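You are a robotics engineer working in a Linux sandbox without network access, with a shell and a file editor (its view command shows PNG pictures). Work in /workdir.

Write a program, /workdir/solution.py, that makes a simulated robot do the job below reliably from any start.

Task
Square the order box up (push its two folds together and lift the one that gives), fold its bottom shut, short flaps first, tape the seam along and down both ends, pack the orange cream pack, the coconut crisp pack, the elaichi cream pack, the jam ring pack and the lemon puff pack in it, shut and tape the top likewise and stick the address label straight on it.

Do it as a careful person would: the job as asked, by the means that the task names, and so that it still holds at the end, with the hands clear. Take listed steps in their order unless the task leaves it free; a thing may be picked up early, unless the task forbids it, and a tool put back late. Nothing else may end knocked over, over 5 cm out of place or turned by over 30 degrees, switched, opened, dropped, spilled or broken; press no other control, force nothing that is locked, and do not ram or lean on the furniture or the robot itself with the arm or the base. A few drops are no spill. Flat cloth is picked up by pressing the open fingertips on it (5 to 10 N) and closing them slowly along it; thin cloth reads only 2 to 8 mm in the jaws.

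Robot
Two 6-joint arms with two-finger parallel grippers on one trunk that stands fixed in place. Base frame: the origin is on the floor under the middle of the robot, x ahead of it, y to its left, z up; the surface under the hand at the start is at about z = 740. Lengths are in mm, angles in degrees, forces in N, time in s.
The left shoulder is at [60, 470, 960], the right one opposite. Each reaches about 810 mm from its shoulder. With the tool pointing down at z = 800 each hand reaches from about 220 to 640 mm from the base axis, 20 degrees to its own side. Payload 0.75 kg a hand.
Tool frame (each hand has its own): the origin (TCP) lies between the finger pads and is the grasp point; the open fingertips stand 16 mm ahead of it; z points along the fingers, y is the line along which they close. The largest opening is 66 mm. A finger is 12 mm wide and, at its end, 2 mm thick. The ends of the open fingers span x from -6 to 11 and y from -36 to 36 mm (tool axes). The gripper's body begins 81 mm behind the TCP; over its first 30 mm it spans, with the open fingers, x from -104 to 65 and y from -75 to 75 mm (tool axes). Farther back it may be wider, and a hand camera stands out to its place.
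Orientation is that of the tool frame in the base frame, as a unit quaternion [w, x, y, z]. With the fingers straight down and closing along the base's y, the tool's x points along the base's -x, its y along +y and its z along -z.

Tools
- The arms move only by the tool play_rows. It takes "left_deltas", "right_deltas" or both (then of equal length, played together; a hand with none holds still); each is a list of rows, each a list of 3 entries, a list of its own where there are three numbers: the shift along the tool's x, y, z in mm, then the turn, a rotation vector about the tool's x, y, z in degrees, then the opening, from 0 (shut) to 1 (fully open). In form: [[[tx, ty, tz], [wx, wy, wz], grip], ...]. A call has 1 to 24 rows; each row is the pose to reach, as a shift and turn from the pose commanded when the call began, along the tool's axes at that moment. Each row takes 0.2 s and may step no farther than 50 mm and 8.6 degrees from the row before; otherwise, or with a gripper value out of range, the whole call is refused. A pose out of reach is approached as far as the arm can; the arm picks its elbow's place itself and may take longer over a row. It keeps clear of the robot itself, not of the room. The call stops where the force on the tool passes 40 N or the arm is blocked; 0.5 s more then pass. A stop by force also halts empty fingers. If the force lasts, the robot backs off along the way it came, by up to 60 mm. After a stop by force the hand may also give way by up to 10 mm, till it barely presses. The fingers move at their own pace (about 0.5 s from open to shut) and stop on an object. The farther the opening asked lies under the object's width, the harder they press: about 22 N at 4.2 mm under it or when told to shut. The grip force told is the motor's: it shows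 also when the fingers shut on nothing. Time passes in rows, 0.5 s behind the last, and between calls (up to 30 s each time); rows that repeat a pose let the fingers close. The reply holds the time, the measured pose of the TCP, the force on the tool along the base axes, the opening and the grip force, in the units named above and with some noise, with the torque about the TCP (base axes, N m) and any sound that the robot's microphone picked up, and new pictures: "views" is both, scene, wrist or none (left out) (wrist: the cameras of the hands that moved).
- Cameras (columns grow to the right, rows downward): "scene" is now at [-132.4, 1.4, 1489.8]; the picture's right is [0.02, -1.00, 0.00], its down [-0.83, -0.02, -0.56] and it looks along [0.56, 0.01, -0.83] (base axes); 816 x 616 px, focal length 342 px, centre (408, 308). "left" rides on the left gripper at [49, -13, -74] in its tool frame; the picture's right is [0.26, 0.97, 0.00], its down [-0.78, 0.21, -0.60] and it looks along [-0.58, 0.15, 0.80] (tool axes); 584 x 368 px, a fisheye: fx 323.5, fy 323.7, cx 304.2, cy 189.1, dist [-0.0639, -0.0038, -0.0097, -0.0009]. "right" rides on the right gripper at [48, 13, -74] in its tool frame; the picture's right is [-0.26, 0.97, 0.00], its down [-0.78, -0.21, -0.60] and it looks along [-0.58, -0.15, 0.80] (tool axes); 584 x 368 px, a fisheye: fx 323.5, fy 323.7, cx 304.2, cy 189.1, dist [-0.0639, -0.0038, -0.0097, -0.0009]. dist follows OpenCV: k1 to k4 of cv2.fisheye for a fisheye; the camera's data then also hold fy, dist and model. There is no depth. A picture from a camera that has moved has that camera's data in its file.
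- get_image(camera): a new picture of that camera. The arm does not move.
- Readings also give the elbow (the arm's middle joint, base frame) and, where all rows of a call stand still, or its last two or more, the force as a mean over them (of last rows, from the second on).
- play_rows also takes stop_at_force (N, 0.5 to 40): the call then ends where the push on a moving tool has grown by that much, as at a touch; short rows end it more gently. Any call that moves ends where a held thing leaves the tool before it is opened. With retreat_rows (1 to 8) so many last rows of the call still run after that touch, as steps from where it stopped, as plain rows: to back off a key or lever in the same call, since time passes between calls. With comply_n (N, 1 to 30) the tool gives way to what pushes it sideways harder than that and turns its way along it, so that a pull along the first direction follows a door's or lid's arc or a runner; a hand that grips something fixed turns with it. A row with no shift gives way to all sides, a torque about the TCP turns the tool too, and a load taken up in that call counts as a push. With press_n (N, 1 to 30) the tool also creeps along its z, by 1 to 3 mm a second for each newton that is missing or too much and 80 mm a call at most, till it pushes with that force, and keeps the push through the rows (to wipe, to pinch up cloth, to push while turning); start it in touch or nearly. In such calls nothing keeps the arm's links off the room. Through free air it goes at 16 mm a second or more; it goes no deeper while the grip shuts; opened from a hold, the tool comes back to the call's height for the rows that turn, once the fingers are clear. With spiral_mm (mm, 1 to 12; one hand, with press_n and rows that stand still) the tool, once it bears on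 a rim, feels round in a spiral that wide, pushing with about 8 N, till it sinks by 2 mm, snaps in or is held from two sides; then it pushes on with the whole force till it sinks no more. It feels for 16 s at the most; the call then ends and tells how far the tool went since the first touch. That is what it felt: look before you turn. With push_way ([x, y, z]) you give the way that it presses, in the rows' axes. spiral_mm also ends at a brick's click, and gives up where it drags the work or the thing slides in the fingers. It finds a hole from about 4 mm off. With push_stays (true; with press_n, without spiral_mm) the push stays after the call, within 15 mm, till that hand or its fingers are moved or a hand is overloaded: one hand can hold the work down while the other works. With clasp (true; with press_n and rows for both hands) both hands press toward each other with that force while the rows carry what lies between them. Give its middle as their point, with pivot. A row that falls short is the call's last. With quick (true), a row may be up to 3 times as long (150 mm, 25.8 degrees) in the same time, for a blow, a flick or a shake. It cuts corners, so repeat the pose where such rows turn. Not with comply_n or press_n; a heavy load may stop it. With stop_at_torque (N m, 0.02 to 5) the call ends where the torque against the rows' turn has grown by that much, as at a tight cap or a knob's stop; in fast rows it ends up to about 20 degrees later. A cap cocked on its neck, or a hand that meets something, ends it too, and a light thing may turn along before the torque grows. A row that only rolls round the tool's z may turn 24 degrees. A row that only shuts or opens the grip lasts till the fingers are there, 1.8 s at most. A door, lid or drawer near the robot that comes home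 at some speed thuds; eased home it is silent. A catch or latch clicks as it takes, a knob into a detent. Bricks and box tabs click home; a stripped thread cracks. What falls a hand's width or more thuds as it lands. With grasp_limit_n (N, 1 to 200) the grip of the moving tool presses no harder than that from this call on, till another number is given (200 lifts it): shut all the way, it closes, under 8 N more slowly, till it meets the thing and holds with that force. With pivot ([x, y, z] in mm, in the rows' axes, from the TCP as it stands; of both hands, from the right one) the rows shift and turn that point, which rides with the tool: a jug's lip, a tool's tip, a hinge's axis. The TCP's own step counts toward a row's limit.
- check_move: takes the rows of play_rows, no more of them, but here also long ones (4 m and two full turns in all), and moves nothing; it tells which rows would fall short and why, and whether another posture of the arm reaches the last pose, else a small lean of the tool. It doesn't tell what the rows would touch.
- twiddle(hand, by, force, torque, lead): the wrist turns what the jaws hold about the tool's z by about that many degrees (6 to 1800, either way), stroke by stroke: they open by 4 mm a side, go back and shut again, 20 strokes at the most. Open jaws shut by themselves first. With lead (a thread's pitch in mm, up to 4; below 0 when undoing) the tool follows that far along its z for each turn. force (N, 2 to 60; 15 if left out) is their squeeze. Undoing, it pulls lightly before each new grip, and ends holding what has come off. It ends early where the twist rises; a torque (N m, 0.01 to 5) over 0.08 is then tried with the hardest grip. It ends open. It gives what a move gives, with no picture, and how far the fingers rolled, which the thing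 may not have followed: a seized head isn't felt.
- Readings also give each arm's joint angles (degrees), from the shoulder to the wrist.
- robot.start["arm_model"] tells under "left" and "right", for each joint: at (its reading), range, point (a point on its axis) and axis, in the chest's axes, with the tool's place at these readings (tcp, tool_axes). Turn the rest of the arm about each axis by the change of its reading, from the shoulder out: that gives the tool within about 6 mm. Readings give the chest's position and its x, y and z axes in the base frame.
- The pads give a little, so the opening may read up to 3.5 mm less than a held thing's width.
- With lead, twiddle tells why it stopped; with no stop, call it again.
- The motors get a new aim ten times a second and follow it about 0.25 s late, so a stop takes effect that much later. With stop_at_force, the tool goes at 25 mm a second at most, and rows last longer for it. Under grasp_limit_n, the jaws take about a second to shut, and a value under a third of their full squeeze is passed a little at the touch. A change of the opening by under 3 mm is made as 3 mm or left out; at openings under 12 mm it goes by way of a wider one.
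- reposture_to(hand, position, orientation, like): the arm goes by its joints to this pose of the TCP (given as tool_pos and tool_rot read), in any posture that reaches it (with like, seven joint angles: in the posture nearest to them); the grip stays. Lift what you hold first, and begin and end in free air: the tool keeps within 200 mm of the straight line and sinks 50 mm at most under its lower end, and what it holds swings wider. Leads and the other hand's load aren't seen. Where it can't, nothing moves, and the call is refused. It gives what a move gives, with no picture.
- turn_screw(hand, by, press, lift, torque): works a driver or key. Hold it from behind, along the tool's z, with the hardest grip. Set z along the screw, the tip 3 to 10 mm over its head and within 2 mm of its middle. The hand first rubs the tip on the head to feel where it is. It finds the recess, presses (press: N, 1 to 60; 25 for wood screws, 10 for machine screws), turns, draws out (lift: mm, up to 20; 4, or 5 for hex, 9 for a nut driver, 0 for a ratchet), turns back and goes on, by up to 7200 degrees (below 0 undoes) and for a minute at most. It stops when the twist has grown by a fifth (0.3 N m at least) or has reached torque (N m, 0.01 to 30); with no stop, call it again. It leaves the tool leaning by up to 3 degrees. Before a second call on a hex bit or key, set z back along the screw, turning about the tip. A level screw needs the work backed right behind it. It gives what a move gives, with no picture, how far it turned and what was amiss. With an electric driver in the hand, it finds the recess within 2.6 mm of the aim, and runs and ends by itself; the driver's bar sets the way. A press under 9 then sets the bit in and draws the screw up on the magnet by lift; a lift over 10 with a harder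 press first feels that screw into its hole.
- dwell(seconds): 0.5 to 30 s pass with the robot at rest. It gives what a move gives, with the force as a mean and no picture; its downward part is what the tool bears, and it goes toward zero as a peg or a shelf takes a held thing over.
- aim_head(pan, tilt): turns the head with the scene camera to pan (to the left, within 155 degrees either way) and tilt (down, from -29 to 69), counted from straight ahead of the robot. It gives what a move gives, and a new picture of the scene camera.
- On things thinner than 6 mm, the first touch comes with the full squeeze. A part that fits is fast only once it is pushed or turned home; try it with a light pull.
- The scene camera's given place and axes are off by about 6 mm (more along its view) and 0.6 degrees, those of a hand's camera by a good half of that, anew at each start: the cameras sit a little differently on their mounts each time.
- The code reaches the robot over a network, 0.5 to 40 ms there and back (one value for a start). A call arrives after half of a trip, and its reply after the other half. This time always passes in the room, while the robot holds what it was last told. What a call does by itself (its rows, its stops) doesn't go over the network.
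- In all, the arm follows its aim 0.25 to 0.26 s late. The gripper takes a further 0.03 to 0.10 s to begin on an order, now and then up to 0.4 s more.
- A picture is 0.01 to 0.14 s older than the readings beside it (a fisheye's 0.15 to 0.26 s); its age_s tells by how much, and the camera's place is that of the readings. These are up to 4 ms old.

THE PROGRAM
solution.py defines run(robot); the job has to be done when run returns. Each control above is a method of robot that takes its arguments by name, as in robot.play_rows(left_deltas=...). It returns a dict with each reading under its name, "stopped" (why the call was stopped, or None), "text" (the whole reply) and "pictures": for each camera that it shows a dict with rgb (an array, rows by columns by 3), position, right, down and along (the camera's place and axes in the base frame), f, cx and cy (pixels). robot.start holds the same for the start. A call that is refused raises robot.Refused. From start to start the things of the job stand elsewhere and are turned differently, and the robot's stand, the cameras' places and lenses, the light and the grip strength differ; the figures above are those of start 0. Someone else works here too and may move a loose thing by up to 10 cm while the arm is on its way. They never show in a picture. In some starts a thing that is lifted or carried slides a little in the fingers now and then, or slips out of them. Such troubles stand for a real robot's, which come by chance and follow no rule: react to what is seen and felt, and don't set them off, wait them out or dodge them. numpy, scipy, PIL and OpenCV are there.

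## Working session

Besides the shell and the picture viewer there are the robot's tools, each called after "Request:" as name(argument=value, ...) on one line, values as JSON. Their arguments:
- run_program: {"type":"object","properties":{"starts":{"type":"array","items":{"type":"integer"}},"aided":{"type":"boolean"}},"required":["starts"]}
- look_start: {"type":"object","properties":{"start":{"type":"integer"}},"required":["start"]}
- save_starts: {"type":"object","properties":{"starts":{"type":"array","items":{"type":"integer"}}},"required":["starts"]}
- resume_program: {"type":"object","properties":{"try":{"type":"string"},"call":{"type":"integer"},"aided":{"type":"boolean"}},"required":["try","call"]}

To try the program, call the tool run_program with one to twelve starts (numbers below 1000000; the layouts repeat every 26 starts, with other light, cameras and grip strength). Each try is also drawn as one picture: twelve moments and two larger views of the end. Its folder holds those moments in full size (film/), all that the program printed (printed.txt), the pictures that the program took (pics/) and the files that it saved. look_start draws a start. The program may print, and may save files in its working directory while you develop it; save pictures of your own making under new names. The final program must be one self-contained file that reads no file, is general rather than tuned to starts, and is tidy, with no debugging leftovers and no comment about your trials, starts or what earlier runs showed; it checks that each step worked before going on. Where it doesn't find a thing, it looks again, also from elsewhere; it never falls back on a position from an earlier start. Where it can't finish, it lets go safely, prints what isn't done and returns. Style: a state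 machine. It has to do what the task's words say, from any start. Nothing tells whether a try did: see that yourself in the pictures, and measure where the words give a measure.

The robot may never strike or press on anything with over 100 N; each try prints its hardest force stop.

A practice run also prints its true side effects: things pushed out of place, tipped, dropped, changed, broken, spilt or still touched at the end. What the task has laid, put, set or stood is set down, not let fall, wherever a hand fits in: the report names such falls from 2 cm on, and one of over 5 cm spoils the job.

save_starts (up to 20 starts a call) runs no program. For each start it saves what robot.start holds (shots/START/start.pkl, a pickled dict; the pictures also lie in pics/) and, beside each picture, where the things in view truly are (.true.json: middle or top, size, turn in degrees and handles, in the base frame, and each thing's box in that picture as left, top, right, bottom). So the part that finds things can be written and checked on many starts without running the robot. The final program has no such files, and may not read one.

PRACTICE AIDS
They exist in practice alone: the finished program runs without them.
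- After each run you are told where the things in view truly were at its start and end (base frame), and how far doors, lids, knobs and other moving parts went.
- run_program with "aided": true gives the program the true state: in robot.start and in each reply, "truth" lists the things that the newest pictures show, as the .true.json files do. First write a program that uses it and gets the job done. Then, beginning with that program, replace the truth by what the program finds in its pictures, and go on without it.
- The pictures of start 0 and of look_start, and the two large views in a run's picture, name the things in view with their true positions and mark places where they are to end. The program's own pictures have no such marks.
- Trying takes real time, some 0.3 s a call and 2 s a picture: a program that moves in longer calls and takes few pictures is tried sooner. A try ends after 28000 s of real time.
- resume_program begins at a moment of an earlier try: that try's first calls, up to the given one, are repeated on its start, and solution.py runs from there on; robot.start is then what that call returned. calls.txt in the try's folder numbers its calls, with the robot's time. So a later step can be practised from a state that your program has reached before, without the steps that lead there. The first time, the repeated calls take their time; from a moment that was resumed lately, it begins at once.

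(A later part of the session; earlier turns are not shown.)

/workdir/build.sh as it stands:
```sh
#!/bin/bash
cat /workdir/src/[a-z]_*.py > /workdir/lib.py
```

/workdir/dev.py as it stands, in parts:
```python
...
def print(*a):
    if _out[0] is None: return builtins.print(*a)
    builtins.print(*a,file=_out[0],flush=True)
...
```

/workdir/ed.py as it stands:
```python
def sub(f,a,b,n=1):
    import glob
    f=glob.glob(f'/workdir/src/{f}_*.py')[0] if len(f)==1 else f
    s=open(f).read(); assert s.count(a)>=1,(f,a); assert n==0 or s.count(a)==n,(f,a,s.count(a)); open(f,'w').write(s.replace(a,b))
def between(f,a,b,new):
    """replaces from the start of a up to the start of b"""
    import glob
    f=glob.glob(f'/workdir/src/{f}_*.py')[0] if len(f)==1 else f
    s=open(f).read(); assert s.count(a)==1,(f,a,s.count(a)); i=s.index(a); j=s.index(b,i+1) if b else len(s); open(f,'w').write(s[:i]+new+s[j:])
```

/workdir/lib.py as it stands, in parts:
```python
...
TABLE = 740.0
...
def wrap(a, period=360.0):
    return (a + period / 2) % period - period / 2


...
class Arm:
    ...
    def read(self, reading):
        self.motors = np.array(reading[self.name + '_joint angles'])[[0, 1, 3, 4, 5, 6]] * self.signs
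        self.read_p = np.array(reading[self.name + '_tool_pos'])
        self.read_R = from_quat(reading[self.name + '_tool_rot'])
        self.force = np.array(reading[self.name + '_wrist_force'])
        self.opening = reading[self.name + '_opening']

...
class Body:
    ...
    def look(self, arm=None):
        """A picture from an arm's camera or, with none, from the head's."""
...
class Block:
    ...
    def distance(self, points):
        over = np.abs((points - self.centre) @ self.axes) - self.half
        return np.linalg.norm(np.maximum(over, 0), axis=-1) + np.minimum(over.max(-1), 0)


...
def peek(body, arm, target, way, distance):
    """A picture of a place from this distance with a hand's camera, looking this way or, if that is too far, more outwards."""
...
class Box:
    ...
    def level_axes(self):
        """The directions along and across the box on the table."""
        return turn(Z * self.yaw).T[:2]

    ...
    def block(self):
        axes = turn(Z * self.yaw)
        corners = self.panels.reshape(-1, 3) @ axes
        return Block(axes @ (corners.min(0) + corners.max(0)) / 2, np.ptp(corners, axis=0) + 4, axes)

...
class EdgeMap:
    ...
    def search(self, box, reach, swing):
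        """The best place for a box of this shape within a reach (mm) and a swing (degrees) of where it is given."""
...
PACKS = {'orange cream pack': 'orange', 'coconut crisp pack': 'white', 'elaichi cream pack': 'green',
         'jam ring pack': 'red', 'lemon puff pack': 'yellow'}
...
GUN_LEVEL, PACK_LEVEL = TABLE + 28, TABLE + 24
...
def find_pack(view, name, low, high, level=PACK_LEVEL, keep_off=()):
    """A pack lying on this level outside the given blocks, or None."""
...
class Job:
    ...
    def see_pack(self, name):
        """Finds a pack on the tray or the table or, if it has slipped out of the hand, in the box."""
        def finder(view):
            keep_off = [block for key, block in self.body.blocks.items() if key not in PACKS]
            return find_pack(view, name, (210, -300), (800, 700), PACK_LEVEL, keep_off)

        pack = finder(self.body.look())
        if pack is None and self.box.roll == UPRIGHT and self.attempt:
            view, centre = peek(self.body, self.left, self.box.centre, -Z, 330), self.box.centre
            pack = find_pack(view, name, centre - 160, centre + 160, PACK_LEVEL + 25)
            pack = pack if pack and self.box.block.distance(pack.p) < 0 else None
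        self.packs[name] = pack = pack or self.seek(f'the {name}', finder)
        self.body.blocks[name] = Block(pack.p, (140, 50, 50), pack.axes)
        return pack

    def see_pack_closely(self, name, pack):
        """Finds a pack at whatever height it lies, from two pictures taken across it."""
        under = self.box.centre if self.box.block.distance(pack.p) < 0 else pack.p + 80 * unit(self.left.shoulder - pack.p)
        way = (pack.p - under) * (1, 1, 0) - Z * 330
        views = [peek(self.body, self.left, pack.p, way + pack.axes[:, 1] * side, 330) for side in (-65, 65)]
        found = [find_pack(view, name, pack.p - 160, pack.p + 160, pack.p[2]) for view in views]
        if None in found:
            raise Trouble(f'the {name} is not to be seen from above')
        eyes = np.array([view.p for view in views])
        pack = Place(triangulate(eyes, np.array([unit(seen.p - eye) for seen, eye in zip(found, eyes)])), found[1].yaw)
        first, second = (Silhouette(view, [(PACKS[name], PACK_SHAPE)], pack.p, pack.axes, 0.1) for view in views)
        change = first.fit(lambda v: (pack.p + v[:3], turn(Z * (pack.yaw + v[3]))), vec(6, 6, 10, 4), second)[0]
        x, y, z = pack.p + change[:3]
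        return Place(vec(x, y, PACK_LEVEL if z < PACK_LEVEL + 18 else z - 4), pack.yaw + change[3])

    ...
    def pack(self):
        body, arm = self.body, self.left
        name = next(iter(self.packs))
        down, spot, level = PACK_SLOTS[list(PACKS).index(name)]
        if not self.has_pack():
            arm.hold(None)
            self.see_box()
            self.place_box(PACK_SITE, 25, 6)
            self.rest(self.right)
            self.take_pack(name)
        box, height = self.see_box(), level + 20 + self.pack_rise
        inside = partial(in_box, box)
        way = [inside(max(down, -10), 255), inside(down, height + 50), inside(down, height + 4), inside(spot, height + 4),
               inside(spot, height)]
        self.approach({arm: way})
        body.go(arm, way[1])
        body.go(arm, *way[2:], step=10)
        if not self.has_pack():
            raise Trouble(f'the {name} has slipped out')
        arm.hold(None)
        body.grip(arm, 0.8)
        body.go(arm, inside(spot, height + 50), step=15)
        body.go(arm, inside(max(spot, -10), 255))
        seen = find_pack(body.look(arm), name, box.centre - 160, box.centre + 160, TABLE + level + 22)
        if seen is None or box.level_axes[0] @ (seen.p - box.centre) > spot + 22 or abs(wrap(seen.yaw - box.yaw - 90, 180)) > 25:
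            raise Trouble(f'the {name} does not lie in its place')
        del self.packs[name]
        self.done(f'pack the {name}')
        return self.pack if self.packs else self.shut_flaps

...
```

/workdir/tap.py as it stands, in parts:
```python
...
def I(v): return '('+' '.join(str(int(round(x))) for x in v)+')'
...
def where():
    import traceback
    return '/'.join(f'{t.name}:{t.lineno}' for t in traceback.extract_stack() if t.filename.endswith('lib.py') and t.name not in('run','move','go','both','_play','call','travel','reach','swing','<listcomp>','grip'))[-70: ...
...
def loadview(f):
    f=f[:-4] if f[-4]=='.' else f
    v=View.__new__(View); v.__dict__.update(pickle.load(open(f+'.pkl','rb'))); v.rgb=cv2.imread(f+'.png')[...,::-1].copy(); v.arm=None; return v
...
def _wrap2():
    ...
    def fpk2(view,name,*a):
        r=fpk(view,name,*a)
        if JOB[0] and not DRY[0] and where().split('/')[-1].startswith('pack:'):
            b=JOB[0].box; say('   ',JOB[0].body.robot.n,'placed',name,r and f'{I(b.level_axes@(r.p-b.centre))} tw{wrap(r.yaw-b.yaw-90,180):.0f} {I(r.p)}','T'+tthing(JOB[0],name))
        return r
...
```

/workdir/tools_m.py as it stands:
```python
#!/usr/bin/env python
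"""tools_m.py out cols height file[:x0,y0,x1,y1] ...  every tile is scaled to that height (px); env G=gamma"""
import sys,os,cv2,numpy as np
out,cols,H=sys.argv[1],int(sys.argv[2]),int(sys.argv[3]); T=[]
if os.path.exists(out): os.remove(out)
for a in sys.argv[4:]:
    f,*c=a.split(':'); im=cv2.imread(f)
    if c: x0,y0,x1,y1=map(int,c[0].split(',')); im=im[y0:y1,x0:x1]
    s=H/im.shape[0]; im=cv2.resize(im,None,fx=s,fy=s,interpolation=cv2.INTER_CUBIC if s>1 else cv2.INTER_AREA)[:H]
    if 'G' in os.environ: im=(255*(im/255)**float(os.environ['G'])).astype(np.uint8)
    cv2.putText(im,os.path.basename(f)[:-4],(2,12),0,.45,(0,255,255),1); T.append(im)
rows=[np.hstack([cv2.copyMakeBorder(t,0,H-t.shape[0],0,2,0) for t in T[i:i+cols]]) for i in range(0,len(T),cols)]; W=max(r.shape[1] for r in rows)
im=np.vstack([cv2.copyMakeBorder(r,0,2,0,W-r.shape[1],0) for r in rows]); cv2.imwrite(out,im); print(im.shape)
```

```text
truly, at the start (base frame, mm): order box middle [454.0, 129.0, 742.0], turned -93.0 degrees; orange cream pack middle [364.0, 377.0, 766.0], turned -88.0 degrees; order box inside top [407.0, 131.0, 833.0], turned -93.0 degrees; coconut crisp pack middle [428.0, 385.0, 766.0], turned -91.0 degrees; elaichi cream pack middle [492.0, 381.0, 766.0], turned -87.0 degrees; jam ring pack middle [556.0, 388.0, 766.0], turned -90.0 degrees; lemon puff pack middle [620.0, 384.0, 766.0], turned -88.0 degrees; address label middle [687.0, -190.0, 815.0], turned -90.0 degrees; order box back bottom flap middle [346.0, -46.0, 752.0], turned to 0.0 degrees (shut 90.0, open 0.0); order box front bottom flap middle [355.0, 134.0, 742.0], turned to 0.0 degrees (shut 90.0, open 0.0); order box left bottom flap middle [361.0, 173.0, 749.0], turned to 0.0 degrees (shut 90.0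, open 0.0); order box back wall middle [445.0, -51.0, 752.0], turned to 178.0 degrees (shut 90.0, open 0.0); order box left wall middle [456.0, 169.0, 749.0], turned to 2.0 degrees (shut 90.0, open 0.0); order tray middle [492.0, 384.0, 746.0], turned -89.0 degrees; order box back top flap middle [543.0, -56.0, 752.0], turned to 0.0 degrees (shut 90.0, open 0.0); order box front top flap middle [553.0, 124.0, 742.0], turned to 0.0 degrees (shut 90.0, open 0.0)
truly, at the end (base frame, mm): order box middle [474.0, 29.0, 795.0], turned -89.0 degrees; orange cream pack middle [392.0, -14.0, 769.0], turned 0.0 degrees; order box inside top [382.0, 28.0, 748.0], turned -89.0 degrees; coconut crisp pack middle [428.0, 385.0, 766.0], turned -90.0 degrees; elaichi cream pack middle [492.0, 380.0, 766.0], turned -86.0 degrees; jam ring pack middle [556.0, 388.0, 766.0], turned -89.0 degrees; lemon puff pack middle [620.0, 384.0, 766.0], turned -87.0 degrees; address label middle [687.0, -190.0, 815.0], turned -90.0 degrees; order box left top flap middle [381.0, 163.0, 890.0], turned to 0.0 degrees (shut 90.0, open 0.0); order tray middle [492.0, 383.0, 746.0], turned -88.0 degrees
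truly, parts that move: order box back bottom flap turns from 90 (shut) to 0 (open) degrees: 0 at the start, 0 to 90.3 on the way, 90 at the end; order box front bottom flap turns from 90 (shut) to 0 (open) degrees: 0 at the start, 0 to 90.3 on the way, 90 at the end; order box left bottom flap turns from 90 (shut) to 0 (open) degrees: 0 at the start, -5.1 to 145 on the way, 89.7 at the end; order box back wall turns from 90 (shut) to 0 (open) degrees: 178 at the start, 45 to 178 on the way, 88 at the end; order box left wall turns from 90 (shut) to 0 (open) degrees: 2 at the start, 2 to 135 on the way, 92 at the end; order box back top flap turns from 90 (shut) to 0 (open) degrees: 0 at the start, -2.2 to 1.5 on the way, 1.3 at the end; order box front top flap turns from 90 (shut) to 0 (open) degrees: 0 at the start, -0.2 to 1 on the way, 0.2 at the end; order box left top flap turns from 90 (shut) to 0 (open) degrees: 0 at the start, 0 to 0 on the way, 0 at the end
pack: the orange cream pack does not lie in its place
pack: the orange cream pack does not lie in its place
pack: stopped in row 3 (left hand): the held thing left the tool
pack: the orange cream pack does not lie in its place
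pack: the orange cream pack does not lie in its place
pack: the orange cream pack does not lie in its place
pack: the orange cream pack does not lie in its place
pack: the orange cream pack does not lie in its place
Not done: pack the orange cream pack, pack the coconut crisp pack, pack the elaichi cream pack, pack the jam ring pack, pack the lemon puff pack, shut and tape its top, stick the label on straight, put the tape gun back

start 5: the program ran to its end; ended at 1362 s after 966 calls; force stops 0; side effects: none; picture: runs/098_start5/film.png
truly, at the start (base frame, mm): order box middle [420.0, 103.0, 742.0], turned -90.0 degrees; orange cream pack middle [312.0, 358.0, 766.0], turned -85.0 degrees; order box inside top [373.0, 103.0, 833.0], turned -90.0 degrees; coconut crisp pack middle [375.0, 368.0, 766.0], turned -88.0 degrees; elaichi cream pack middle [439.0, 366.0, 766.0], turned -84.0 degrees; jam ring pack middle [503.0, 376.0, 766.0], turned -87.0 degrees; lemon puff pack middle [567.0, 375.0, 766.0], turned -85.0 degrees; address label middle [637.0, -190.0, 815.0], turned -90.0 degrees; order box back bottom flap middle [322.0, -78.0, 752.0], turned to 0.0 degrees (shut 90.0, open 0.0); order box back wall middle [421.0, -77.0, 752.0], turned to 178.0 degrees (shut 90.0, open 0.0); order box front bottom flap middle [321.0, 102.0, 742.0], turned to 0.0 degrees (shut 90.0, open 0.0); order box left bottom flap middle [325.0, 142.0, 749.0], turned to 0.0 degrees (shut 90.0, open 0.0); order box left wall middle [420.0, 143.0, 749.0], turned to 2.0 degrees (shut 90.0, open 0.0); order box back top flap middle [520.0, -76.0, 752.0], turned to 0.0 degrees (shut 90.0, open 0.0); order box front top flap middle [519.0, 104.0, 742.0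], turned to 0.0 degrees (shut 90.0, open 0.0); order tray middle [439.0, 369.0, 746.0], turned -86.0 degrees
truly, at the end (base frame, mm): order box middle [474.0, 37.0, 795.0], turned -89.0 degrees; orange cream pack middle [390.0, -10.0, 769.0], turned 2.0 degrees; order box inside top [382.0, 35.0, 748.0], turned -89.0 degrees; coconut crisp pack middle [376.0, 372.0, 766.0], turned -88.0 degrees; elaichi cream pack middle [440.0, 366.0, 766.0], turned -84.0 degrees; jam ring pack middle [503.0, 376.0, 766.0], turned -87.0 degrees; lemon puff pack middle [568.0, 375.0, 766.0], turned -85.0 degrees; address label middle [637.0, -190.0, 815.0], turned -90.0 degrees; order box left top flap middle [379.0, 170.0, 890.0], turned to -0.0 degrees (shut 90.0, open 0.0); order tray middle [440.0, 369.0, 746.0], turned -86.0 degrees
truly, parts that move: order box back bottom flap turns from 90 (shut) to 0 (open) degrees: 0 at the start, 0 to 90.3 on the way, 90 at the end; order box back wall turns from 90 (shut) to 0 (open) degrees: 178 at the start, 45 to 178 on the way, 88 at the end; order box front bottom flap turns from 90 (shut) to 0 (open) degrees: 0 at the start, 0 to 90.3 on the way, 90 at the end; order box left bottom flap turns from 90 (shut) to 0 (open) degrees: 0 at the start, -5 to 145 on the way, 89.7 at the end; order box left wall turns from 90 (shut) to 0 (open) degrees: 2 at the start, 2 to 135 on the way, 92 at the end; order box back top flap turns from 90 (shut) to 0 (open) degrees: 0 at the start, -1.2 to 1.5 on the way, 1.4 at the end; order box front top flap turns from 90 (shut) to 0 (open) degrees: 0 at the start, -0.5 to 1.1 on the way, 0.2 at the end; order box left top flap turns from 90 (shut) to 0 (open) degrees: 0 at the start, 0 to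 0 on the way, -0 at the end
pack: the orange cream pack does not lie in its place
pack: the orange cream pack does not lie in its place
pack: the orange cream pack does not lie in its place
pack: the orange cream pack does not lie in its place
pack: the orange cream pack does not lie in its place
pack: stopped in row 3 (left hand): the held thing left the tool
pack: the orange cream pack does not lie in its place
pack: stopped in row 5 (left hand): the held thing left the tool
Not done: pack the orange cream pack, pack the coconut crisp pack, pack the elaichi cream pack, pack the jam ring pack, pack the lemon puff pack, shut and tape its top, stick the label on straight, put the tape gun back

start 6: the program ran to its end; ended at 1522 s after 1083 calls; force stops 0; side effects: none; picture: runs/098_start6/film.png
truly, at the start (base frame, mm): order box middle [422.0, 193.0, 742.0], turned -88.0 degrees; orange cream pack middle [325.0, 427.0, 766.0], turned -84.0 degrees; order box inside top [375.0, 192.0, 833.0], turned -88.0 degrees; coconut crisp pack middle [388.0, 439.0, 766.0], turned -87.0 degrees; elaichi cream pack middle [452.0, 438.0, 766.0], turned -83.0 degrees; jam ring pack middle [515.0, 450.0, 766.0], turned -86.0 degrees; lemon puff pack middle [580.0, 450.0, 766.0], turned -84.0 degrees; address label middle [637.0, -140.0, 815.0], turned -90.0 degrees; order box back bottom flap middle [328.0, 10.0, 752.0], turned to 0.0 degrees (shut 90.0, open 0.0); order box back wall middle [427.0, 13.0, 752.0], turned to 178.0 degrees (shut 90.0, open 0.0); order box front bottom flap middle [323.0, 190.0, 742.0], turned to 0.0 degrees (shut 90.0, open 0.0); order box left bottom flap middle [326.0, 231.0, 749.0], turned to 0.0 degrees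 (shut 90.0, open 0.0); order box left wall middle [421.0, 233.0, 749.0], turned to 2.0 degrees (shut 90.0, open 0.0); order box back top flap middle [526.0, 16.0, 752.0], turned to 0.0 degrees (shut 90.0, open 0.0); order tray middle [452.0, 441.0, 746.0], turned -85.0 degrees; order box left top flap middle [516.0, 236.0, 749.0], turned to 0.0 degrees (shut 90.0, open 0.0)
truly, at the end (base frame, mm): order box middle [479.0, 34.0, 795.0], turned -90.0 degrees; orange cream pack middle [397.0, -13.0, 769.0], turned 1.0 degrees; order box inside top [387.0, 34.0, 748.0], turned -90.0 degrees; coconut crisp pack middle [389.0, 438.0, 766.0], turned -87.0 degrees; elaichi cream pack middle [453.0, 438.0, 766.0], turned -83.0 degrees; jam ring pack middle [516.0, 450.0, 766.0], turned -86.0 degrees; lemon puff pack middle [580.0, 450.0, 766.0], turned -84.0 degrees; address label middle [637.0, -140.0, 815.0], turned -90.0 degrees; order tray middle [453.0, 441.0, 746.0], turned -85.0 degrees; order box left top flap middle [387.0, 168.0, 890.0], turned to 0.0 degrees (shut 90.0, open 0.0)
truly, parts that move: order box back bottom flap turns from 90 (shut) to 0 (open) degrees: 0 at the start, 0 to 90.3 on the way, 90 at the end; order box back wall turns from 90 (shut) to 0 (open) degrees: 178 at the start, 45 to 178 on the way, 88.6 at the end; order box front bottom flap turns from 90 (shut) to 0 (open) degrees: 0 at the start, 0 to 90.3 on the way, 90 at the end; order box left bottom flap turns from 90 (shut) to 0 (open) degrees: 0 at the start, -4.3 to 145 on the way, 89.7 at the end; order box left wall turns from 90 (shut) to 0 (open) degrees: 2 at the start, 2 to 135 on the way, 91.4 at the end; order box back top flap turns from 90 (shut) to 0 (open) degrees: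 0 at the start, -0.6 to 1.1 on the way, 1.1 at the end; order box left top flap turns from 90 (shut) to 0 (open) degrees: 0 at the start, 0 to 0 on the way, 0 at the end; order box front top flap turns from 90 (shut) to 0 (open) degrees: 0 at the start, -0.5 to 1.7 on the way, -0 at the end
pack: the orange cream pack does not lie in its place
pack: the orange cream pack does not lie in its place
pack: the orange cream pack does not lie in its place
pack: the orange cream pack does not lie in its place
pack: the orange cream pack does not lie in its place
pack: the orange cream pack does not lie in its place
pack: the orange cream pack does not lie in its place
pack: the orange cream pack does not lie in its place
Not done: pack the orange cream pack, pack the coconut crisp pack, pack the elaichi cream pack, pack the jam ring pack, pack the lemon puff pack, shut and tape its top, stick the label on straight, put the tape gun back

start 8: the program ran to its end; ended at 1499 s after 1060 calls; force stops 0; side effects: none; picture: runs/098_start8/film.png
truly, at the start (base frame, mm): order box middle [454.0, 101.0, 742.0], turned -86.0 degrees; orange cream pack middle [377.0, 357.0, 766.0], turned -81.0 degrees; order box inside top [407.0, 98.0, 833.0], turned -86.0 degrees; coconut crisp pack middle [440.0, 371.0, 766.0], turned -84.0 degrees; elaichi cream pack middle [504.0, 374.0, 766.0], turned -80.0 degrees; jam ring pack middle [567.0, 388.0, 766.0], turned -83.0 degrees; lemon puff pack middle [631.0, 391.0, 766.0], turned -81.0 degrees; address label middle [680.0, -188.0, 815.0], turned -90.0 degrees; order box front bottom flap middle [356.0, 94.0, 742.0], turned to 0.0 degrees (shut 90.0, open 0.0); order box left bottom flap middle [357.0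, 134.0, 749.0], turned to 0.0 degrees (shut 90.0, open 0.0); order box back bottom flap middle [367.0, -85.0, 752.0], turned to 0.0 degrees (shut 90.0, open 0.0); order box left wall middle [452.0, 141.0, 749.0], turned to 2.0 degrees (shut 90.0, open 0.0); order box back wall middle [466.0, -79.0, 752.0], turned to 178.0 degrees (shut 90.0, open 0.0); order tray middle [504.0, 377.0, 746.0], turned -82.0 degrees; order box front top flap middle [553.0, 107.0, 742.0], turned to 0.0 degrees (shut 90.0, open 0.0); order box left top flap middle [546.0, 147.0, 749.0], turned to 0.0 degrees (shut 90.0, open 0.0)
truly, at the end (base frame, mm): order box middle [472.0, 35.0, 795.0], turned -89.0 degrees; orange cream pack middle [387.0, -11.0, 769.0], turned 1.0 degrees; order box inside top [381.0, 33.0, 748.0], turned -89.0 degrees; coconut crisp pack middle [440.0, 372.0, 766.0], turned -85.0 degrees; elaichi cream pack middle [504.0, 375.0, 766.0], turned -81.0 degrees; jam ring pack middle [567.0, 389.0, 766.0], turned -84.0 degrees; lemon puff pack middle [631.0, 391.0, 766.0], turned -82.0 degrees; address label middle [680.0, -188.0, 815.0], turned -90.0 degrees; order box left top flap middle [379.0, 168.0, 890.0], turned to -0.0 degrees (shut 90.0, open 0.0)
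truly, parts that move: order box front bottom flap turns from 90 (shut) to 0 (open) degrees: 0 at the start, 0 to 90.3 on the way, 90 at the end; order box left bottom flap turns from 90 (shut) to 0 (open) degrees: 0 at the start, -5.6 to 145.2 on the way, 89.7 at the end; order box back bottom flap turns from 90 (shut) to 0 (open) degrees: 0 at the start, 0 to 90.3 on the way, 90 at the end; order box left wall turns from 90 (shut) to 0 (open) degrees: 2 at the start, 2 to 135 on the way, 91.9 at the end; order box back wall turns from 90 (shut) to 0 (open) degrees: 178 at the start, 45 to 178 on the way, 88.1 at the end; order box front top flap turns from 90 (shut) to 0 (open) degrees: 0 at the start, -1.2 to 1.4 on the way, 0.3 at the end; order box left top flap turns from 90 (shut) to 0 (open) degrees: 0 at the start, 0 to 0 on the way, -0 at the end; order box back top flap turns from 90 (shut) to 0 (open) degrees: 0 at the start, -2 to 1.5 on the way, 0.8 at the end
pack: the orange cream pack does not lie in its place
pack: the orange cream pack does not lie in its place
pack: the orange cream pack does not lie in its place
pack: the orange cream pack does not lie in its place
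pack: the orange cream pack does not lie in its place
pack: the orange cream pack does not lie in its place
pack: the orange cream pack does not lie in its place
pack: the orange cream pack does not lie in its place
Not done: pack the orange cream pack, pack the coconut crisp pack, pack the elaichi cream pack, pack the jam ring pack, pack the lemon puff pack, shut and tape its top, stick the label on straight, put the tape gun back

start 10: the program ran to its end; ended at 1533 s after 1088 calls; force stops 0; side effects: none; picture: runs/098_start10/film.png
truly, at the start (base frame, mm): order box middle [467.0, 78.0, 742.0], turned -91.0 degrees; orange cream pack middle [357.0, 372.0, 766.0], turned -88.0 degrees; order box inside top [420.0, 79.0, 833.0], turned -91.0 degrees; coconut crisp pack middle [421.0, 379.0, 766.0], turned -91.0 degrees; elaichi cream pack middle [485.0, 374.0, 766.0], turned -87.0 degrees; jam ring pack middle [549.0, 380.0, 766.0], turned -90.0 degrees; lemon puff pack middle [613.0, 375.0, 766.0], turned -88.0 degrees; address label middle [687.0, -190.0, 815.0], turned -90.0 degrees; order box front bottom flap middle [368.0, 80.0, 742.0], turned to 0.0 degrees (shut 90.0, open 0.0); order box back bottom flap middle [365.0, -100.0, 752.0], turned to 0.0 degrees (shut 90.0, open 0.0); order box left bottom flap middle [373.0, 120.0, 749.0], turned to 0.0 degrees (shut 90.0, open 0.0); order box back wall middle [464.0, -102.0, 752.0], turned to 178.0 degrees (shut 90.0, open 0.0); order box left wall middle [468.0, 118.0, 749.0], turned to 2.0 degrees (shut 90.0, open 0.0); order box front top flap middle [566.0, 76.0, 742.0], turned to 0.0 degrees (shut 90.0, open 0.0); order box back top flap middle [562.0, -104.0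, 752.0], turned to 0.0 degrees (shut 90.0, open 0.0); order box left top flap middle [563.0, 116.0, 749.0], turned to 0.0 degrees (shut 90.0, open 0.0)
truly, at the end (base frame, mm): order box middle [470.0, 36.0, 795.0], turned -89.0 degrees; orange cream pack middle [388.0, -11.0, 769.0], turned 1.0 degrees; order box inside top [378.0, 34.0, 748.0], turned -89.0 degrees; coconut crisp pack middle [422.0, 379.0, 766.0], turned -91.0 degrees; elaichi cream pack middle [486.0, 373.0, 766.0], turned -87.0 degrees; jam ring pack middle [550.0, 380.0, 766.0], turned -90.0 degrees; lemon puff pack middle [614.0, 375.0, 766.0], turned -88.0 degrees; address label middle [687.0, -190.0, 815.0], turned -90.0 degrees; order box left top flap middle [376.0, 169.0, 890.0], turned to 0.0 degrees (shut 90.0, open 0.0); order tray middle [486.0, 376.0, 746.0], turned -89.0 degrees
truly, parts that move: order box front bottom flap turns from 90 (shut) to 0 (open) degrees: 0 at the start, 0 to 90.3 on the way, 90 at the end; order box back bottom flap turns from 90 (shut) to 0 (open) degrees: 0 at the start, 0 to 90.3 on the way, 90 at the end; order box left bottom flap turns from 90 (shut) to 0 (open) degrees: 0 at the start, -5.1 to 145 on the way, 89.7 at the end; order box back wall turns from 90 (shut) to 0 (open) degrees: 178 at the start, 45 to 178 on the way, 88 at the end; order box left wall turns from 90 (shut) to 0 (open) degrees: 2 at the start, 2 to 135 on the way, 92 at the end; order box front top flap turns from 90 (shut) to 0 (open) degrees: 0 at the start, -0.8 to 0.9 on the way, 0.1 at the end; order box back top flap turns from 90 (shut) to 0 (open) degrees: 0 at the start, -2.8 to 1.4 on the way, 1.3 at the end; order box left top flap turns from 90 (shut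) to 0 (open) degrees: 0 at the start, 0 to 0 on the way, 0 at the end
pack: the orange cream pack does not lie in its place
pack: the orange cream pack does not lie in its place
pack: the orange cream pack does not lie in its place
pack: the orange cream pack does not lie in its place
pack: the orange cream pack does not lie in its place
pack: the orange cream pack does not lie in its place
pack: the orange cream pack does not lie in its place
pack: the orange cream pack does not lie in its place
Not done: pack the orange cream pack, pack the coconut crisp pack, pack the elaichi cream pack, pack the jam ring pack, pack the lemon puff pack, shut and tape its top, stick the label on straight, put the tape gun back

start 19: the program ran to its end; ended at 1361 s after 967 calls; force stops 0; side effects: none; picture: runs/098_start19/film.png
truly, at the start (base frame, mm): orange cream pack middle [304.0, 422.0, 766.0], turned -86.0 degrees; order box inside top [365.0, 172.0, 833.0], turned -97.0 degrees; coconut crisp pack middle [367.0, 432.0, 766.0], turned -89.0 degrees; elaichi cream pack middle [431.0, 430.0, 766.0], turned -85.0 degrees; jam ring pack middle [495.0, 439.0, 766.0], turned -88.0 degrees; lemon puff pack middle [559.0, 437.0, 766.0], turned -86.0 degrees; address label middle [674.0, -142.0, 815.0], turned -89.0 degrees; order box back bottom flap middle [290.0, 0.0, 752.0], turned to 0.0 degrees (shut 90.0, open 0.0); order box back wall middle [388.0, -13.0, 752.0], turned to 178.0 degrees (shut 90.0, open 0.0); order box front bottom flap middle [313.0, 178.0, 742.0], turned to 0.0 degrees (shut 90.0, open 0.0); order box left bottom flap middle [322.0, 218.0, 749.0], turned to 0.0 degrees (shut 90.0, open 0.0); order box back top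 flap middle [486.0, -25.0, 752.0], turned to 0.0 degrees (shut 90.0, open 0.0); order box left wall middle [417.0, 206.0, 749.0], turned to 2.0 degrees (shut 90.0, open 0.0); order box front top flap middle [510.0, 153.0, 742.0], turned to 0.0 degrees (shut 90.0, open 0.0); order box left top flap middle [511.0, 193.0, 749.0], turned to 0.0 degrees (shut 90.0, open 0.0); red tape gun middle [428.0, -232.0, 769.0], turned 24.0 degrees
truly, at the end (base frame, mm): order box middle [472.0, 37.0, 795.0], turned -88.0 degrees; orange cream pack middle [389.0, -11.0, 769.0], turned 3.0 degrees; order box inside top [381.0, 35.0, 748.0], turned -88.0 degrees; coconut crisp pack middle [372.0, 431.0, 766.0], turned -88.0 degrees; elaichi cream pack middle [432.0, 429.0, 766.0], turned -85.0 degrees; jam ring pack middle [496.0, 439.0, 766.0], turned -88.0 degrees; lemon puff pack middle [560.0, 437.0, 766.0], turned -86.0 degrees; address label middle [674.0, -142.0, 815.0], turned -89.0 degrees; order tray middle [432.0, 432.0, 746.0], turned -87.0 degrees; order box left top flap middle [377.0, 170.0, 890.0], turned to 0.0 degrees (shut 90.0, open 0.0)
truly, parts that move: order box back bottom flap turns from 90 (shut) to 0 (open) degrees: 0 at the start, 0 to 90.3 on the way, 90 at the end; order box back wall turns from 90 (shut) to 0 (open) degrees: 178 at the start, 45 to 178 on the way, 88 at the end; order box front bottom flap turns from 90 (shut) to 0 (open) degrees: 0 at the start, 0 to 90.3 on the way, 90 at the end; order box left bottom flap turns from 90 (shut) to 0 (open) degrees: 0 at the start, -4.1 to 145 on the way, 89.7 at the end; order box back top flap turns from 90 (shut) to 0 (open) degrees: 0 at the start, -2.2 to 1.5 on the way, 0.9 at the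 end; order box left wall turns from 90 (shut) to 0 (open) degrees: 2 at the start, 2 to 135 on the way, 92 at the end; order box front top flap turns from 90 (shut) to 0 (open) degrees: 0 at the start, -0.6 to 1.9 on the way, -0.2 at the end; order box left top flap turns from 90 (shut) to 0 (open) degrees: 0 at the start, 0 to 0 on the way, 0 at the end
pack: the orange cream pack does not lie in its place
pack: the orange cream pack does not lie in its place
pack: stopped in row 4 (left hand): the held thing left the tool
pack: the orange cream pack does not lie in its place
pack: the orange cream pack does not lie in its place
pack: the orange cream pack does not lie in its place
pack: the orange cream pack does not lie in its place
pack: stopped in row 5 (left hand): the held thing left the tool
Not done: pack the orange cream pack, pack the coconut crisp pack, pack the elaichi cream pack, pack the jam ring pack, pack the lemon puff pack, shut and tape its top, stick the label on straight, put the tape gun back

start 11: the program ran to its end; ended at 1477 s after 1070 calls; force stops 0; side effects: none; picture: runs/098_start11/film.png
truly, at the start (base frame, mm): order box middle [409.0, 113.0, 742.0], turned -100.0 degrees; orange cream pack middle [309.0, 359.0, 766.0], turned -85.0 degrees; order box inside top [363.0, 121.0, 833.0], turned -100.0 degrees; coconut crisp pack middle [372.0, 369.0, 766.0], turned -88.0 degrees; elaichi cream pack middle [437.0, 367.0, 766.0], turned -84.0 degrees; jam ring pack middle [500.0, 377.0, 766.0], turned -87.0 degrees; lemon puff pack middle [564.0, 375.0, 766.0], turned -85.0 degrees; address label middle [637.0, -190.0, 815.0], turned -90.0 degrees; order box back bottom flap middle [280.0, -46.0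, 752.0], turned to 0.0 degrees (shut 90.0, open 0.0); order box back wall middle [377.0, -64.0, 752.0], turned to 178.0 degrees (shut 90.0, open 0.0); order box front bottom flap middle [312.0, 131.0, 742.0], turned to 0.0 degrees (shut 90.0, open 0.0); order box left bottom flap middle [323.0, 169.0, 749.0], turned to 0.0 degrees (shut 90.0, open 0.0); order box left wall middle [416.0, 153.0, 749.0], turned to 2.0 degrees (shut 90.0, open 0.0); order box back top flap middle [474.0, -82.0, 752.0], turned to 0.0 degrees (shut 90.0, open 0.0); order box front top flap middle [506.0, 95.0, 742.0], turned to 0.0 degrees (shut 90.0, open 0.0); order box left top flap middle [509.0, 136.0, 749.0], turned to 0.0 degrees (shut 90.0, open 0.0)
truly, at the end (base frame, mm): order box middle [474.0, 37.0, 795.0], turned -89.0 degrees; orange cream pack middle [387.0, -11.0, 769.0], turned 2.0 degrees; order box inside top [382.0, 35.0, 748.0], turned -89.0 degrees; coconut crisp pack middle [373.0, 374.0, 766.0], turned -89.0 degrees; elaichi cream pack middle [437.0, 369.0, 766.0], turned -85.0 degrees; jam ring pack middle [500.0, 379.0, 766.0], turned -88.0 degrees; lemon puff pack middle [564.0, 376.0, 766.0], turned -86.0 degrees; address label middle [637.0, -190.0, 815.0], turned -90.0 degrees; order tray middle [436.0, 372.0, 746.0], turned -87.0 degrees; order box left top flap middle [379.0, 170.0, 890.0], turned to 0.0 degrees (shut 90.0, open 0.0)
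truly, parts that move: order box back bottom flap turns from 90 (shut) to 0 (open) degrees: 0 at the start, 0 to 90.3 on the way, 90 at the end; order box back wall turns from 90 (shut) to 0 (open) degrees: 178 at the start, 45 to 178 on the way, 88 at the end; order box front bottom flap turns from 90 (shut) to 0 (open) degrees: 0 at the start, 0 to 90.3 on the way, 90 at the end; order box left bottom flap turns from 90 (shut) to 0 (open) degrees: 0 at the start, -4.5 to 145.2 on the way, 89.7 at the end; order box left wall turns from 90 (shut) to 0 (open) degrees: 2 at the start, 2 to 135 on the way, 92 at the end; order box back top flap turns from 90 (shut) to 0 (open) degrees: 0 at the start, -0.8 to 1.4 on the way, 1 at the end; order box front top flap turns from 90 (shut) to 0 (open) degrees: 0 at the start, -0.4 to 2 on the way, 0.1 at the end; order box left top flap turns from 90 (shut) to 0 (open) degrees: 0 at the start, 0 to 0 on the way, 0 at the end
pack: the orange cream pack does not lie in its place
pack: the orange cream pack does not lie in its place
pack: the orange cream pack does not lie in its place
pack: the orange cream pack does not lie in its place
pack: the orange cream pack does not lie in its place
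pack: the orange cream pack does not lie in its place
pack: the orange cream pack does not lie in its place
pack: the orange cream pack does not lie in its place
Not done: pack the orange cream pack, pack the coconut crisp pack, pack the elaichi cream pack, pack the jam ring pack, pack the lemon puff pack, shut and tape its top, stick the label on straight, put the tape gun back

start 12: the program ran to its end; ended at 1522 s after 1098 calls; force stops 0; side effects: none; picture: runs/098_start12/film.png
truly, at the start (base frame, mm): order box middle [468.0, 142.0, 742.0], turned -97.0 degrees; orange cream pack middle [358.0, 393.0, 766.0], turned -87.0 degrees; order box inside top [421.0, 148.0, 833.0], turned -97.0 degrees; coconut crisp pack middle [422.0, 400.0, 766.0], turned -90.0 degrees; elaichi cream pack middle [486.0, 396.0, 766.0], turned -86.0 degrees; jam ring pack middle [550.0, 404.0, 766.0], turned -89.0 degrees; lemon puff pack middle [614.0, 400.0, 766.0], turned -87.0 degrees; address label middle [687.0, -190.0, 815.0], turned -90.0 degrees; order box back bottom flap middle [348.0, -24.0, 752.0], turned to 0.0 degrees (shut 90.0, open 0.0); order box back wall middle [446.0, -36.0, 752.0], turned to 178.0 degrees (shut 90.0, open 0.0); order box front bottom flap middle [370.0, 155.0, 742.0], turned to 0.0 degrees (shut 90.0, open 0.0); order box left bottom flap middle [379.0, 194.0, 749.0], turned to 0.0 degrees (shut 90.0, open 0.0); order box back top flap middle [544.0, -49.0, 752.0], turned to 0.0 degrees (shut 90.0, open 0.0); order box left wall middle [473.0, 182.0, 749.0], turned to 2.0 degrees (shut 90.0, open 0.0); order box front top flap middle [566.0, 130.0, 742.0], turned to 0.0 degrees (shut 90.0, open 0.0);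 order box left top flap middle [567.0, 170.0, 749.0], turned to 0.0 degrees (shut 90.0, open 0.0)
truly, at the end (base frame, mm): order box middle [475.0, 39.0, 795.0], turned -88.0 degrees; orange cream pack middle [394.0, -10.0, 769.0], turned 2.0 degrees; order box inside top [384.0, 36.0, 748.0], turned -88.0 degrees; coconut crisp pack middle [423.0, 400.0, 766.0], turned -90.0 degrees; elaichi cream pack middle [487.0, 396.0, 766.0], turned -86.0 degrees; jam ring pack middle [551.0, 404.0, 766.0], turned -89.0 degrees; lemon puff pack middle [615.0, 400.0, 766.0], turned -87.0 degrees; address label middle [687.0, -190.0, 815.0], turned -90.0 degrees; order box left top flap middle [380.0, 171.0, 890.0], turned to 0.0 degrees (shut 90.0, open 0.0); order tray middle [487.0, 399.0, 746.0], turned -88.0 degrees
truly, parts that move: order box back bottom flap turns from 90 (shut) to 0 (open) degrees: 0 at the start, 0 to 90.3 on the way, 90 at the end; order box back wall turns from 90 (shut) to 0 (open) degrees: 178 at the start, 45 to 178 on the way, 88.1 at the end; order box front bottom flap turns from 90 (shut) to 0 (open) degrees: 0 at the start, 0 to 90.3 on the way, 90 at the end; order box left bottom flap turns from 90 (shut) to 0 (open) degrees: 0 at the start, -4.2 to 145.2 on the way, 89.7 at the end; order box back top flap turns from 90 (shut) to 0 (open) degrees: 0 at the start, -1.4 to 1.4 on the way, 1.3 at the end; order box left wall turns from 90 (shut) to 0 (open) degrees: 2 at the start, 2 to 135 on the way, 91.9 at the end; order box front top flap turns from 90 (shut) to 0 (open) degrees: 0 at the start, -0.8 to 1.6 on the way, 0.2 at the end; order box left top flap turns from 90 (shut) to 0 (open) degrees: 0 at the start, 0 to 0 on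 the way, 0 at the end
pack: the orange cream pack does not lie in its place
pack: the orange cream pack does not lie in its place
pack: the orange cream pack does not lie in its place
pack: the orange cream pack does not lie in its place
pack: the orange cream pack does not lie in its place
pack: the orange cream pack does not lie in its place
pack: the orange cream pack does not lie in its place
pack: the orange cream pack does not lie in its place
Not done: pack the orange cream pack, pack the coconut crisp pack, pack the elaichi cream pack, pack the jam ring pack, pack the lemon puff pack, shut and tape its top, stick the label on straight, put the tape gun back

start 13: the program ran to its end; ended at 1537 s after 1099 calls; force stops 0; side effects: none; picture: runs/098_start13/film.png
truly, at the start (base frame, mm): order box middle [470.0, 173.0, 742.0], turned -92.0 degrees; orange cream pack middle [363.0, 413.0, 766.0], turned -91.0 degrees; order box inside top [423.0, 175.0, 833.0], turned -92.0 degrees; coconut crisp pack middle [427.0, 417.0, 766.0], turned -94.0 degrees; elaichi cream pack middle [491.0, 409.0, 766.0], turned -90.0 degrees; jam ring pack middle [555.0, 413.0, 766.0], turned -93.0 degrees; lemon puff pack middle [619.0, 405.0, 766.0], turned -91.0 degrees; address label middle [692.0, -138.0, 815.0], turned -92.0 degrees; order box back bottom flap middle [364.0, -3.0, 752.0], turned to 0.0 degrees (shut 90.0, open 0.0); order box back wall middle [463.0, -7.0, 752.0], turned to 178.0 degrees (shut 90.0, open 0.0); order box front bottom flap middle [371.0, 177.0, 742.0], turned to 0.0 degrees (shut 90.0, open 0.0); order box back top flap middle [562.0, -10.0, 752.0], turned to 0.0 degrees (shut 90.0, open 0.0); order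 tray middle [491.0, 412.0, 746.0], turned -92.0 degrees; order box left bottom flap middle [376.0, 217.0, 749.0], turned to 0.0 degrees (shut 90.0, open 0.0); order box left wall middle [471.0, 213.0, 749.0], turned to 2.0 degrees (shut 90.0, open 0.0); order box front top flap middle [569.0, 169.0, 742.0], turned to 0.0 degrees (shut 90.0, open 0.0)
truly, at the end (base frame, mm): order box middle [486.0, 38.0, 795.0], turned -89.0 degrees; orange cream pack middle [404.0, -9.0, 769.0], turned 2.0 degrees; order box inside top [394.0, 36.0, 748.0], turned -89.0 degrees; coconut crisp pack middle [428.0, 416.0, 766.0], turned -94.0 degrees; elaichi cream pack middle [492.0, 408.0, 766.0], turned -90.0 degrees; jam ring pack middle [556.0, 413.0, 766.0], turned -93.0 degrees; lemon puff pack middle [620.0, 405.0, 766.0], turned -91.0 degrees; address label middle [692.0, -138.0, 815.0], turned -92.0 degrees; order box left top flap middle [391.0, 171.0, 890.0], turned to 0.0 degrees (shut 90.0, open 0.0); order tray middle [492.0, 411.0, 746.0], turned -92.0 degrees
truly, parts that move: order box back bottom flap turns from 90 (shut) to 0 (open) degrees: 0 at the start, 0 to 90.3 on the way, 90 at the end; order box back wall turns from 90 (shut) to 0 (open) degrees: 178 at the start, 45 to 178 on the way, 88.1 at the end; order box front bottom flap turns from 90 (shut) to 0 (open) degrees: 0 at the start, 0 to 90.3 on the way, 90 at the end; order box back top flap turns from 90 (shut) to 0 (open) degrees: 0 at the start, -2 to 2 on the way, 0.9 at the end; order box left bottom flap turns from 90 (shut) to 0 (open) degrees: 0 at the start, -4.9 to 144.9 on the way, 89.7 at the end; order box left wall turns from 90 (shut) to 0 (open) degrees: 2 at the start, 2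 to 135 on the way, 91.9 at the end; order box front top flap turns from 90 (shut) to 0 (open) degrees: 0 at the start, -0.5 to 1.6 on the way, 0.4 at the end; order box left top flap turns from 90 (shut) to 0 (open) degrees: 0 at the start, 0 to 0 on the way, 0 at the end
pack: the orange cream pack does not lie in its place
pack: the orange cream pack does not lie in its place
pack: the orange cream pack does not lie in its place
pack: the orange cream pack does not lie in its place
pack: the orange cream pack does not lie in its place
pack: the orange cream pack does not lie in its place
pack: the orange cream pack does not lie in its place
pack: the orange cream pack does not lie in its place
Not done: pack the orange cream pack, pack the coconut crisp pack, pack the elaichi cream pack, pack the jam ring pack, pack the lemon puff pack, shut and tape its top, stick the label on straight, put the tape gun back
```

```bash
cd /workdir; grep -h "placed" runs/098_start{0,3,13}/out.txt | head -5; n=$(grep -m1 placed runs/098_start0/out.txt | awk '{print $1}'); ./tools_m.py tmp/m.png 2 368 runs/098_start0/p/${n}_left.png runs/098_start0/p/$(grep "look left" runs/098_start0/calls.log | awk -v n=$n '$1>n{print $1; exit}')_left.png
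```

```text
    472 placed orange cream pack None T(392 -8 769) yaw2.0 tilt0
    556 placed orange cream pack None T(390 -8 769) yaw2.0 tilt0
    640 placed orange cream pack None T(392 -8 769) yaw2.0 tilt0
    723 placed orange cream pack None T(391 -9 769) yaw2.0 tilt0
    806 placed orange cream pack None T(390 -9 769) yaw2.0 tilt0
(370, 1172, 3)
```

View /workdir/tmp/m.png

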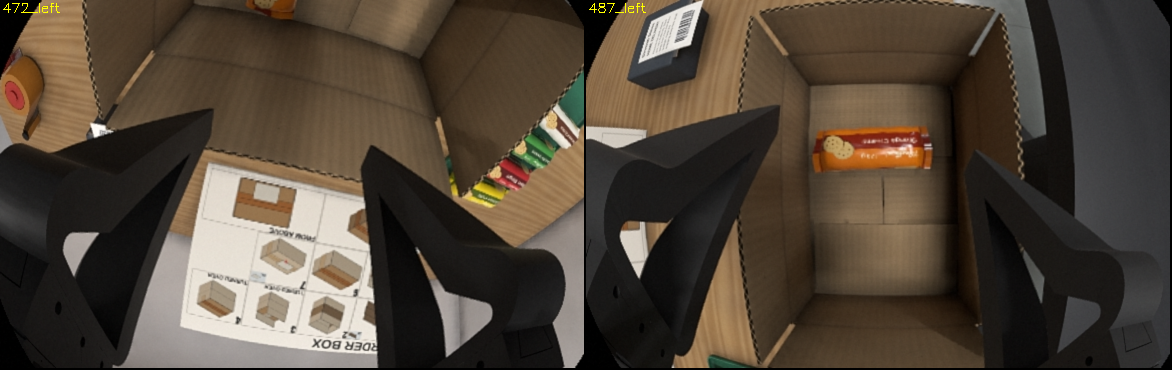

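```bash
cd /workdir && python - <<'E'
from ed import *
sub('h','''        seen = find_pack(body.look(arm), name, box.centre - 160, box.centre + 160, TABLE + level + 22)
''','''        seen = self.see_pack_in_box(name, TABLE + level + 22)
''')
sub('h','''            view, centre = peek(self.body, self.left, self.box.centre, -Z, 330), self.box.centre
            pack = find_pack(view, name, centre - 160, centre + 160, PACK_LEVEL + 25)
            pack = pack if pack and self.box.block.distance(pack.p) < 0 else None
''','''            pack = self.see_pack_in_box(name, PACK_LEVEL + 25)
''')
sub('h','''    def see_pack_closely(self''','''    def see_pack_in_box(self, name, level):
        centre = self.box.centre
        pack = find_pack(peek(self.body, self.left, centre, -Z, 330), name, centre - 160, centre + 160, level)
        return pack if pack and self.box.block.distance(pack.p) < 0 else None

    def see_pack_closely(self''')
s=open('tap.py').read()
s=s.replace("where().split('/')[-1].startswith('pack:')","'see_pack_in_box' in where()")
open('tap.py','w').write(s)
E
./build.sh; for s in 1 3 4 5 19; do echo "--- $s"; grep -B1 -A12 "DROP\|left the tool" runs/098_start$s/out.txt | grep -v "see_box\|fit \|== \|placed" | sed -E 's/ lag\([^)]*\)//g; s/ F\([^)]*\)//g; s/orange cream pack//; s/push\([^)]*\)//' | cut -c1-150 | head -22; done
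```

```text
--- 1
  !! DROP 474  (-3 40 0) (395 -9 769) yaw-3.0 tilt180 [380.8 36.5 yaw91.8 r0 s92 b(90 90 90 90) t(0 0 1 0)]
  !! at pack:2183
  !! 474 pack: dropped on purpose
    489 see_pack  (397 -9 789) -2.0 T(395 -9 769) yaw-3.0 tilt180
    496 closely  (396 -11 764) -2 T(395 -9 769) yaw-3.0 tilt180
    501 lift_pack (393 -11 784) tilt-0 yaw88 T(395 -9 769) yaw-3.0 tilt180
    505 lifted L(391 -12 1000)  o46 T(393 -9 986) yaw-3.0 tilt179
--- 3
  !! at pack:2178/take_pack:2206/take_out_of_box:2271/lift_pack:2245/go:402/move:383/_play:397
  !! 505 pack: stopped in row 5 (left hand): the held thing left the tool
    521 see_pack  (397 -5 789) 2.0 T(391 -3 769) yaw2.0 tilt0
    528 closely  (394 -7 764) 2 T(391 -3 769) yaw2.0 tilt0
    533 lift_pack (392 -7 784) tilt-0 yaw92 T(391 -3 769) yaw2.0 tilt0
    537 lifted L(389 -8 1001)  o46 T(389 -2 985) yaw2.0 tilt1
    555 see_pack  (387 398 764) 83.8 T(378 402 766) yaw-95.0 tilt0
--- 4
  !! at pack:2178/take_pack:2221/lift_pack:2245/go:402/move:383/_play:397
  !! 636 pack: stopped in row 3 (left hand): the held thing left the tool
    646 see_pack  (361 384 764) 93.2 T(365 378 766) yaw-87.0 tilt0
    654 closely  (359 385 764) 94 T(365 378 766) yaw-87.0 tilt0
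    662 lift_pack (358 387 784) tilt-0 yaw3 T(365 378 766) yaw-87.0 tilt0
    666 lifted L(357 388 1004)  o46 T(363 376 987) yaw-87.0 tilt0
--- 5
  !! at pack:2178/take_pack:2221/lift_pack:2245/go:402/move:383/_play:397
  !! 881 pack: stopped in row 3 (left hand): the held thing left the tool
    890 see_pack  (316 358 764) 98.0 T(312 356 766) yaw-83.0 tilt0
    897 closely  (315 358 764) 97 T(312 356 766) yaw-83.0 tilt0
    905 lift_pack (315 360 784) tilt-0 yaw7 T(312 356 766) yaw-83.0 tilt0
    909 lifted L(314 361 1006)  o46 T(312 356 987) yaw-82.0 tilt0
--
  !! at pack:2178/take_pack:2206/take_out_of_box:2271/lift_pack:2245/go:402/move:383/_play:397
  !! 955 pack: stopped in row 5 (left hand): the held thing left the tool
  !! 966 Not done: pack the , pack the coconut crisp pack, pack the elaichi cream pack, pack the jam ring pack, pack the lemon puff pack, shut and tap
END 966 t=1362 real=1415
--- 19
  !! at pack:2178/take_pack:2221/lift_pack:2246/go:402/move:383/_play:397
  !! 635 pack: stopped in row 4 (left hand): the held thing left the tool
    644 see_pack  (316 425 764) 91.0 T(313 424 766) yaw-88.0 tilt0
    651 closely  (315 423 764) 92 T(313 424 766) yaw-88.0 tilt0
    659 lift_pack (315 425 784) tilt-0 yaw1 T(313 424 766) yaw-88.0 tilt0
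    663 lifted L(315 426 1005)  o46 T(314 424 986) yaw-88.0 tilt1
--
  !! at pack:2178/take_pack:2206/take_out_of_box:2271/lift_pack:2245/go:402/move:383/_play:397
  !! 955 pack: stopped in row 5 (left hand): the held thing left the tool
  !! 966 Not done: pack the , pack the coconut crisp pack, pack the elaichi cream pack, pack the jam ring pack, pack the lemon puff pack, shut and tap
END 966 t=1361 real=1357
```

```bash
cd /workdir && cat > tmp/inview.py <<'E'
import sys,glob,re; sys.path.insert(0,'/workdir')
from tap import *
for d in sorted(glob.glob('/workdir/runs/09[57]*')):
    C=open(d+'/calls.log').read().split('\n')
    for n in [int(l.split()[0]) for l in C if re.search(r'see_pack:\d+/peek',l) and 'look left' in l][:2]:
        v=loadview(f'{d}/p/{n:03d}_left'); b=v.box; out=[]
        for name in PACKS:
            t=v.truth.get(name)
            if not t: continue
            T=np.array(t.get('centre') or t['middle'])
            if b.block.distance(T)>0: continue
            r=find_pack(v,name,b.centre-160,b.centre+160,T[2])
            out.append(f"{name[:4]}@{I([b.level_axes[0]@(T-b.centre),T[2]-740])} "+(f"{I((r.p-T)[:2])}{wrap(r.yaw-t['yaw'],180):.0f}" if r else 'None'))
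        print(d[-11:],n,' | '.join(out))
E
python tmp/inview.py
```

```text
/095_start5 579 oran@(-106 29) (3 -1)1 | coco@(-52 29) (3 -1)-4 | elai@(12 26) (-10 4)-0 | jam @(31 42) (6 0)-2
/095_start5 602 oran@(-106 29) (3 -2)1 | coco@(-52 29) (3 -1)-2 | elai@(12 26) (5 1)-0 | jam @(31 42) (0 -3)-2
/097_start0 480 oran@(24 26) (9 0)1
/097_start0 647 oran@(-101 29) (13 -2)0 | coco@(-48 29) None | elai@(16 26) (0 0)0 | jam @(-49 73) (1 -2)0 | lemo@(95 29) (3 2)0
/097_start1 582 oran@(-103 29) (2 -2)-0 | coco@(-46 29) (3 -1)-2 | elai@(13 26) (2 0)0 | jam @(81 29) (4 3)0
097_start19 601 oran@(-105 29) (2 -1)-0 | coco@(-58 29) (2 0)2 | elai@(19 26) (2 9)-4 | jam @(-17 56) (-2 4)-2
/097_start2 605 oran@(-47 29) (-3 -1)0
/097_start3 555 oran@(-54 29) (3 -5)0 | coco@(-2 29) (5 -1)-2
/097_start3 586 oran@(-59 29) (4 -5)1 | coco@(-3 29) (1 0)-2
/097_start4 569 
/097_start4 623 
/097_start6 672 oran@(-108 30) (-1 1)1 | coco@(-51 29) (-4 2)-1 | elai@(0 26) (-3 4)1
/097_start8 598 oran@(-107 29) (0 -1)1 | coco@(-49 29) (0 0)0 | elai@(7 26) (-1 1)-0 | jam @(77 29) (0 3)-0
```

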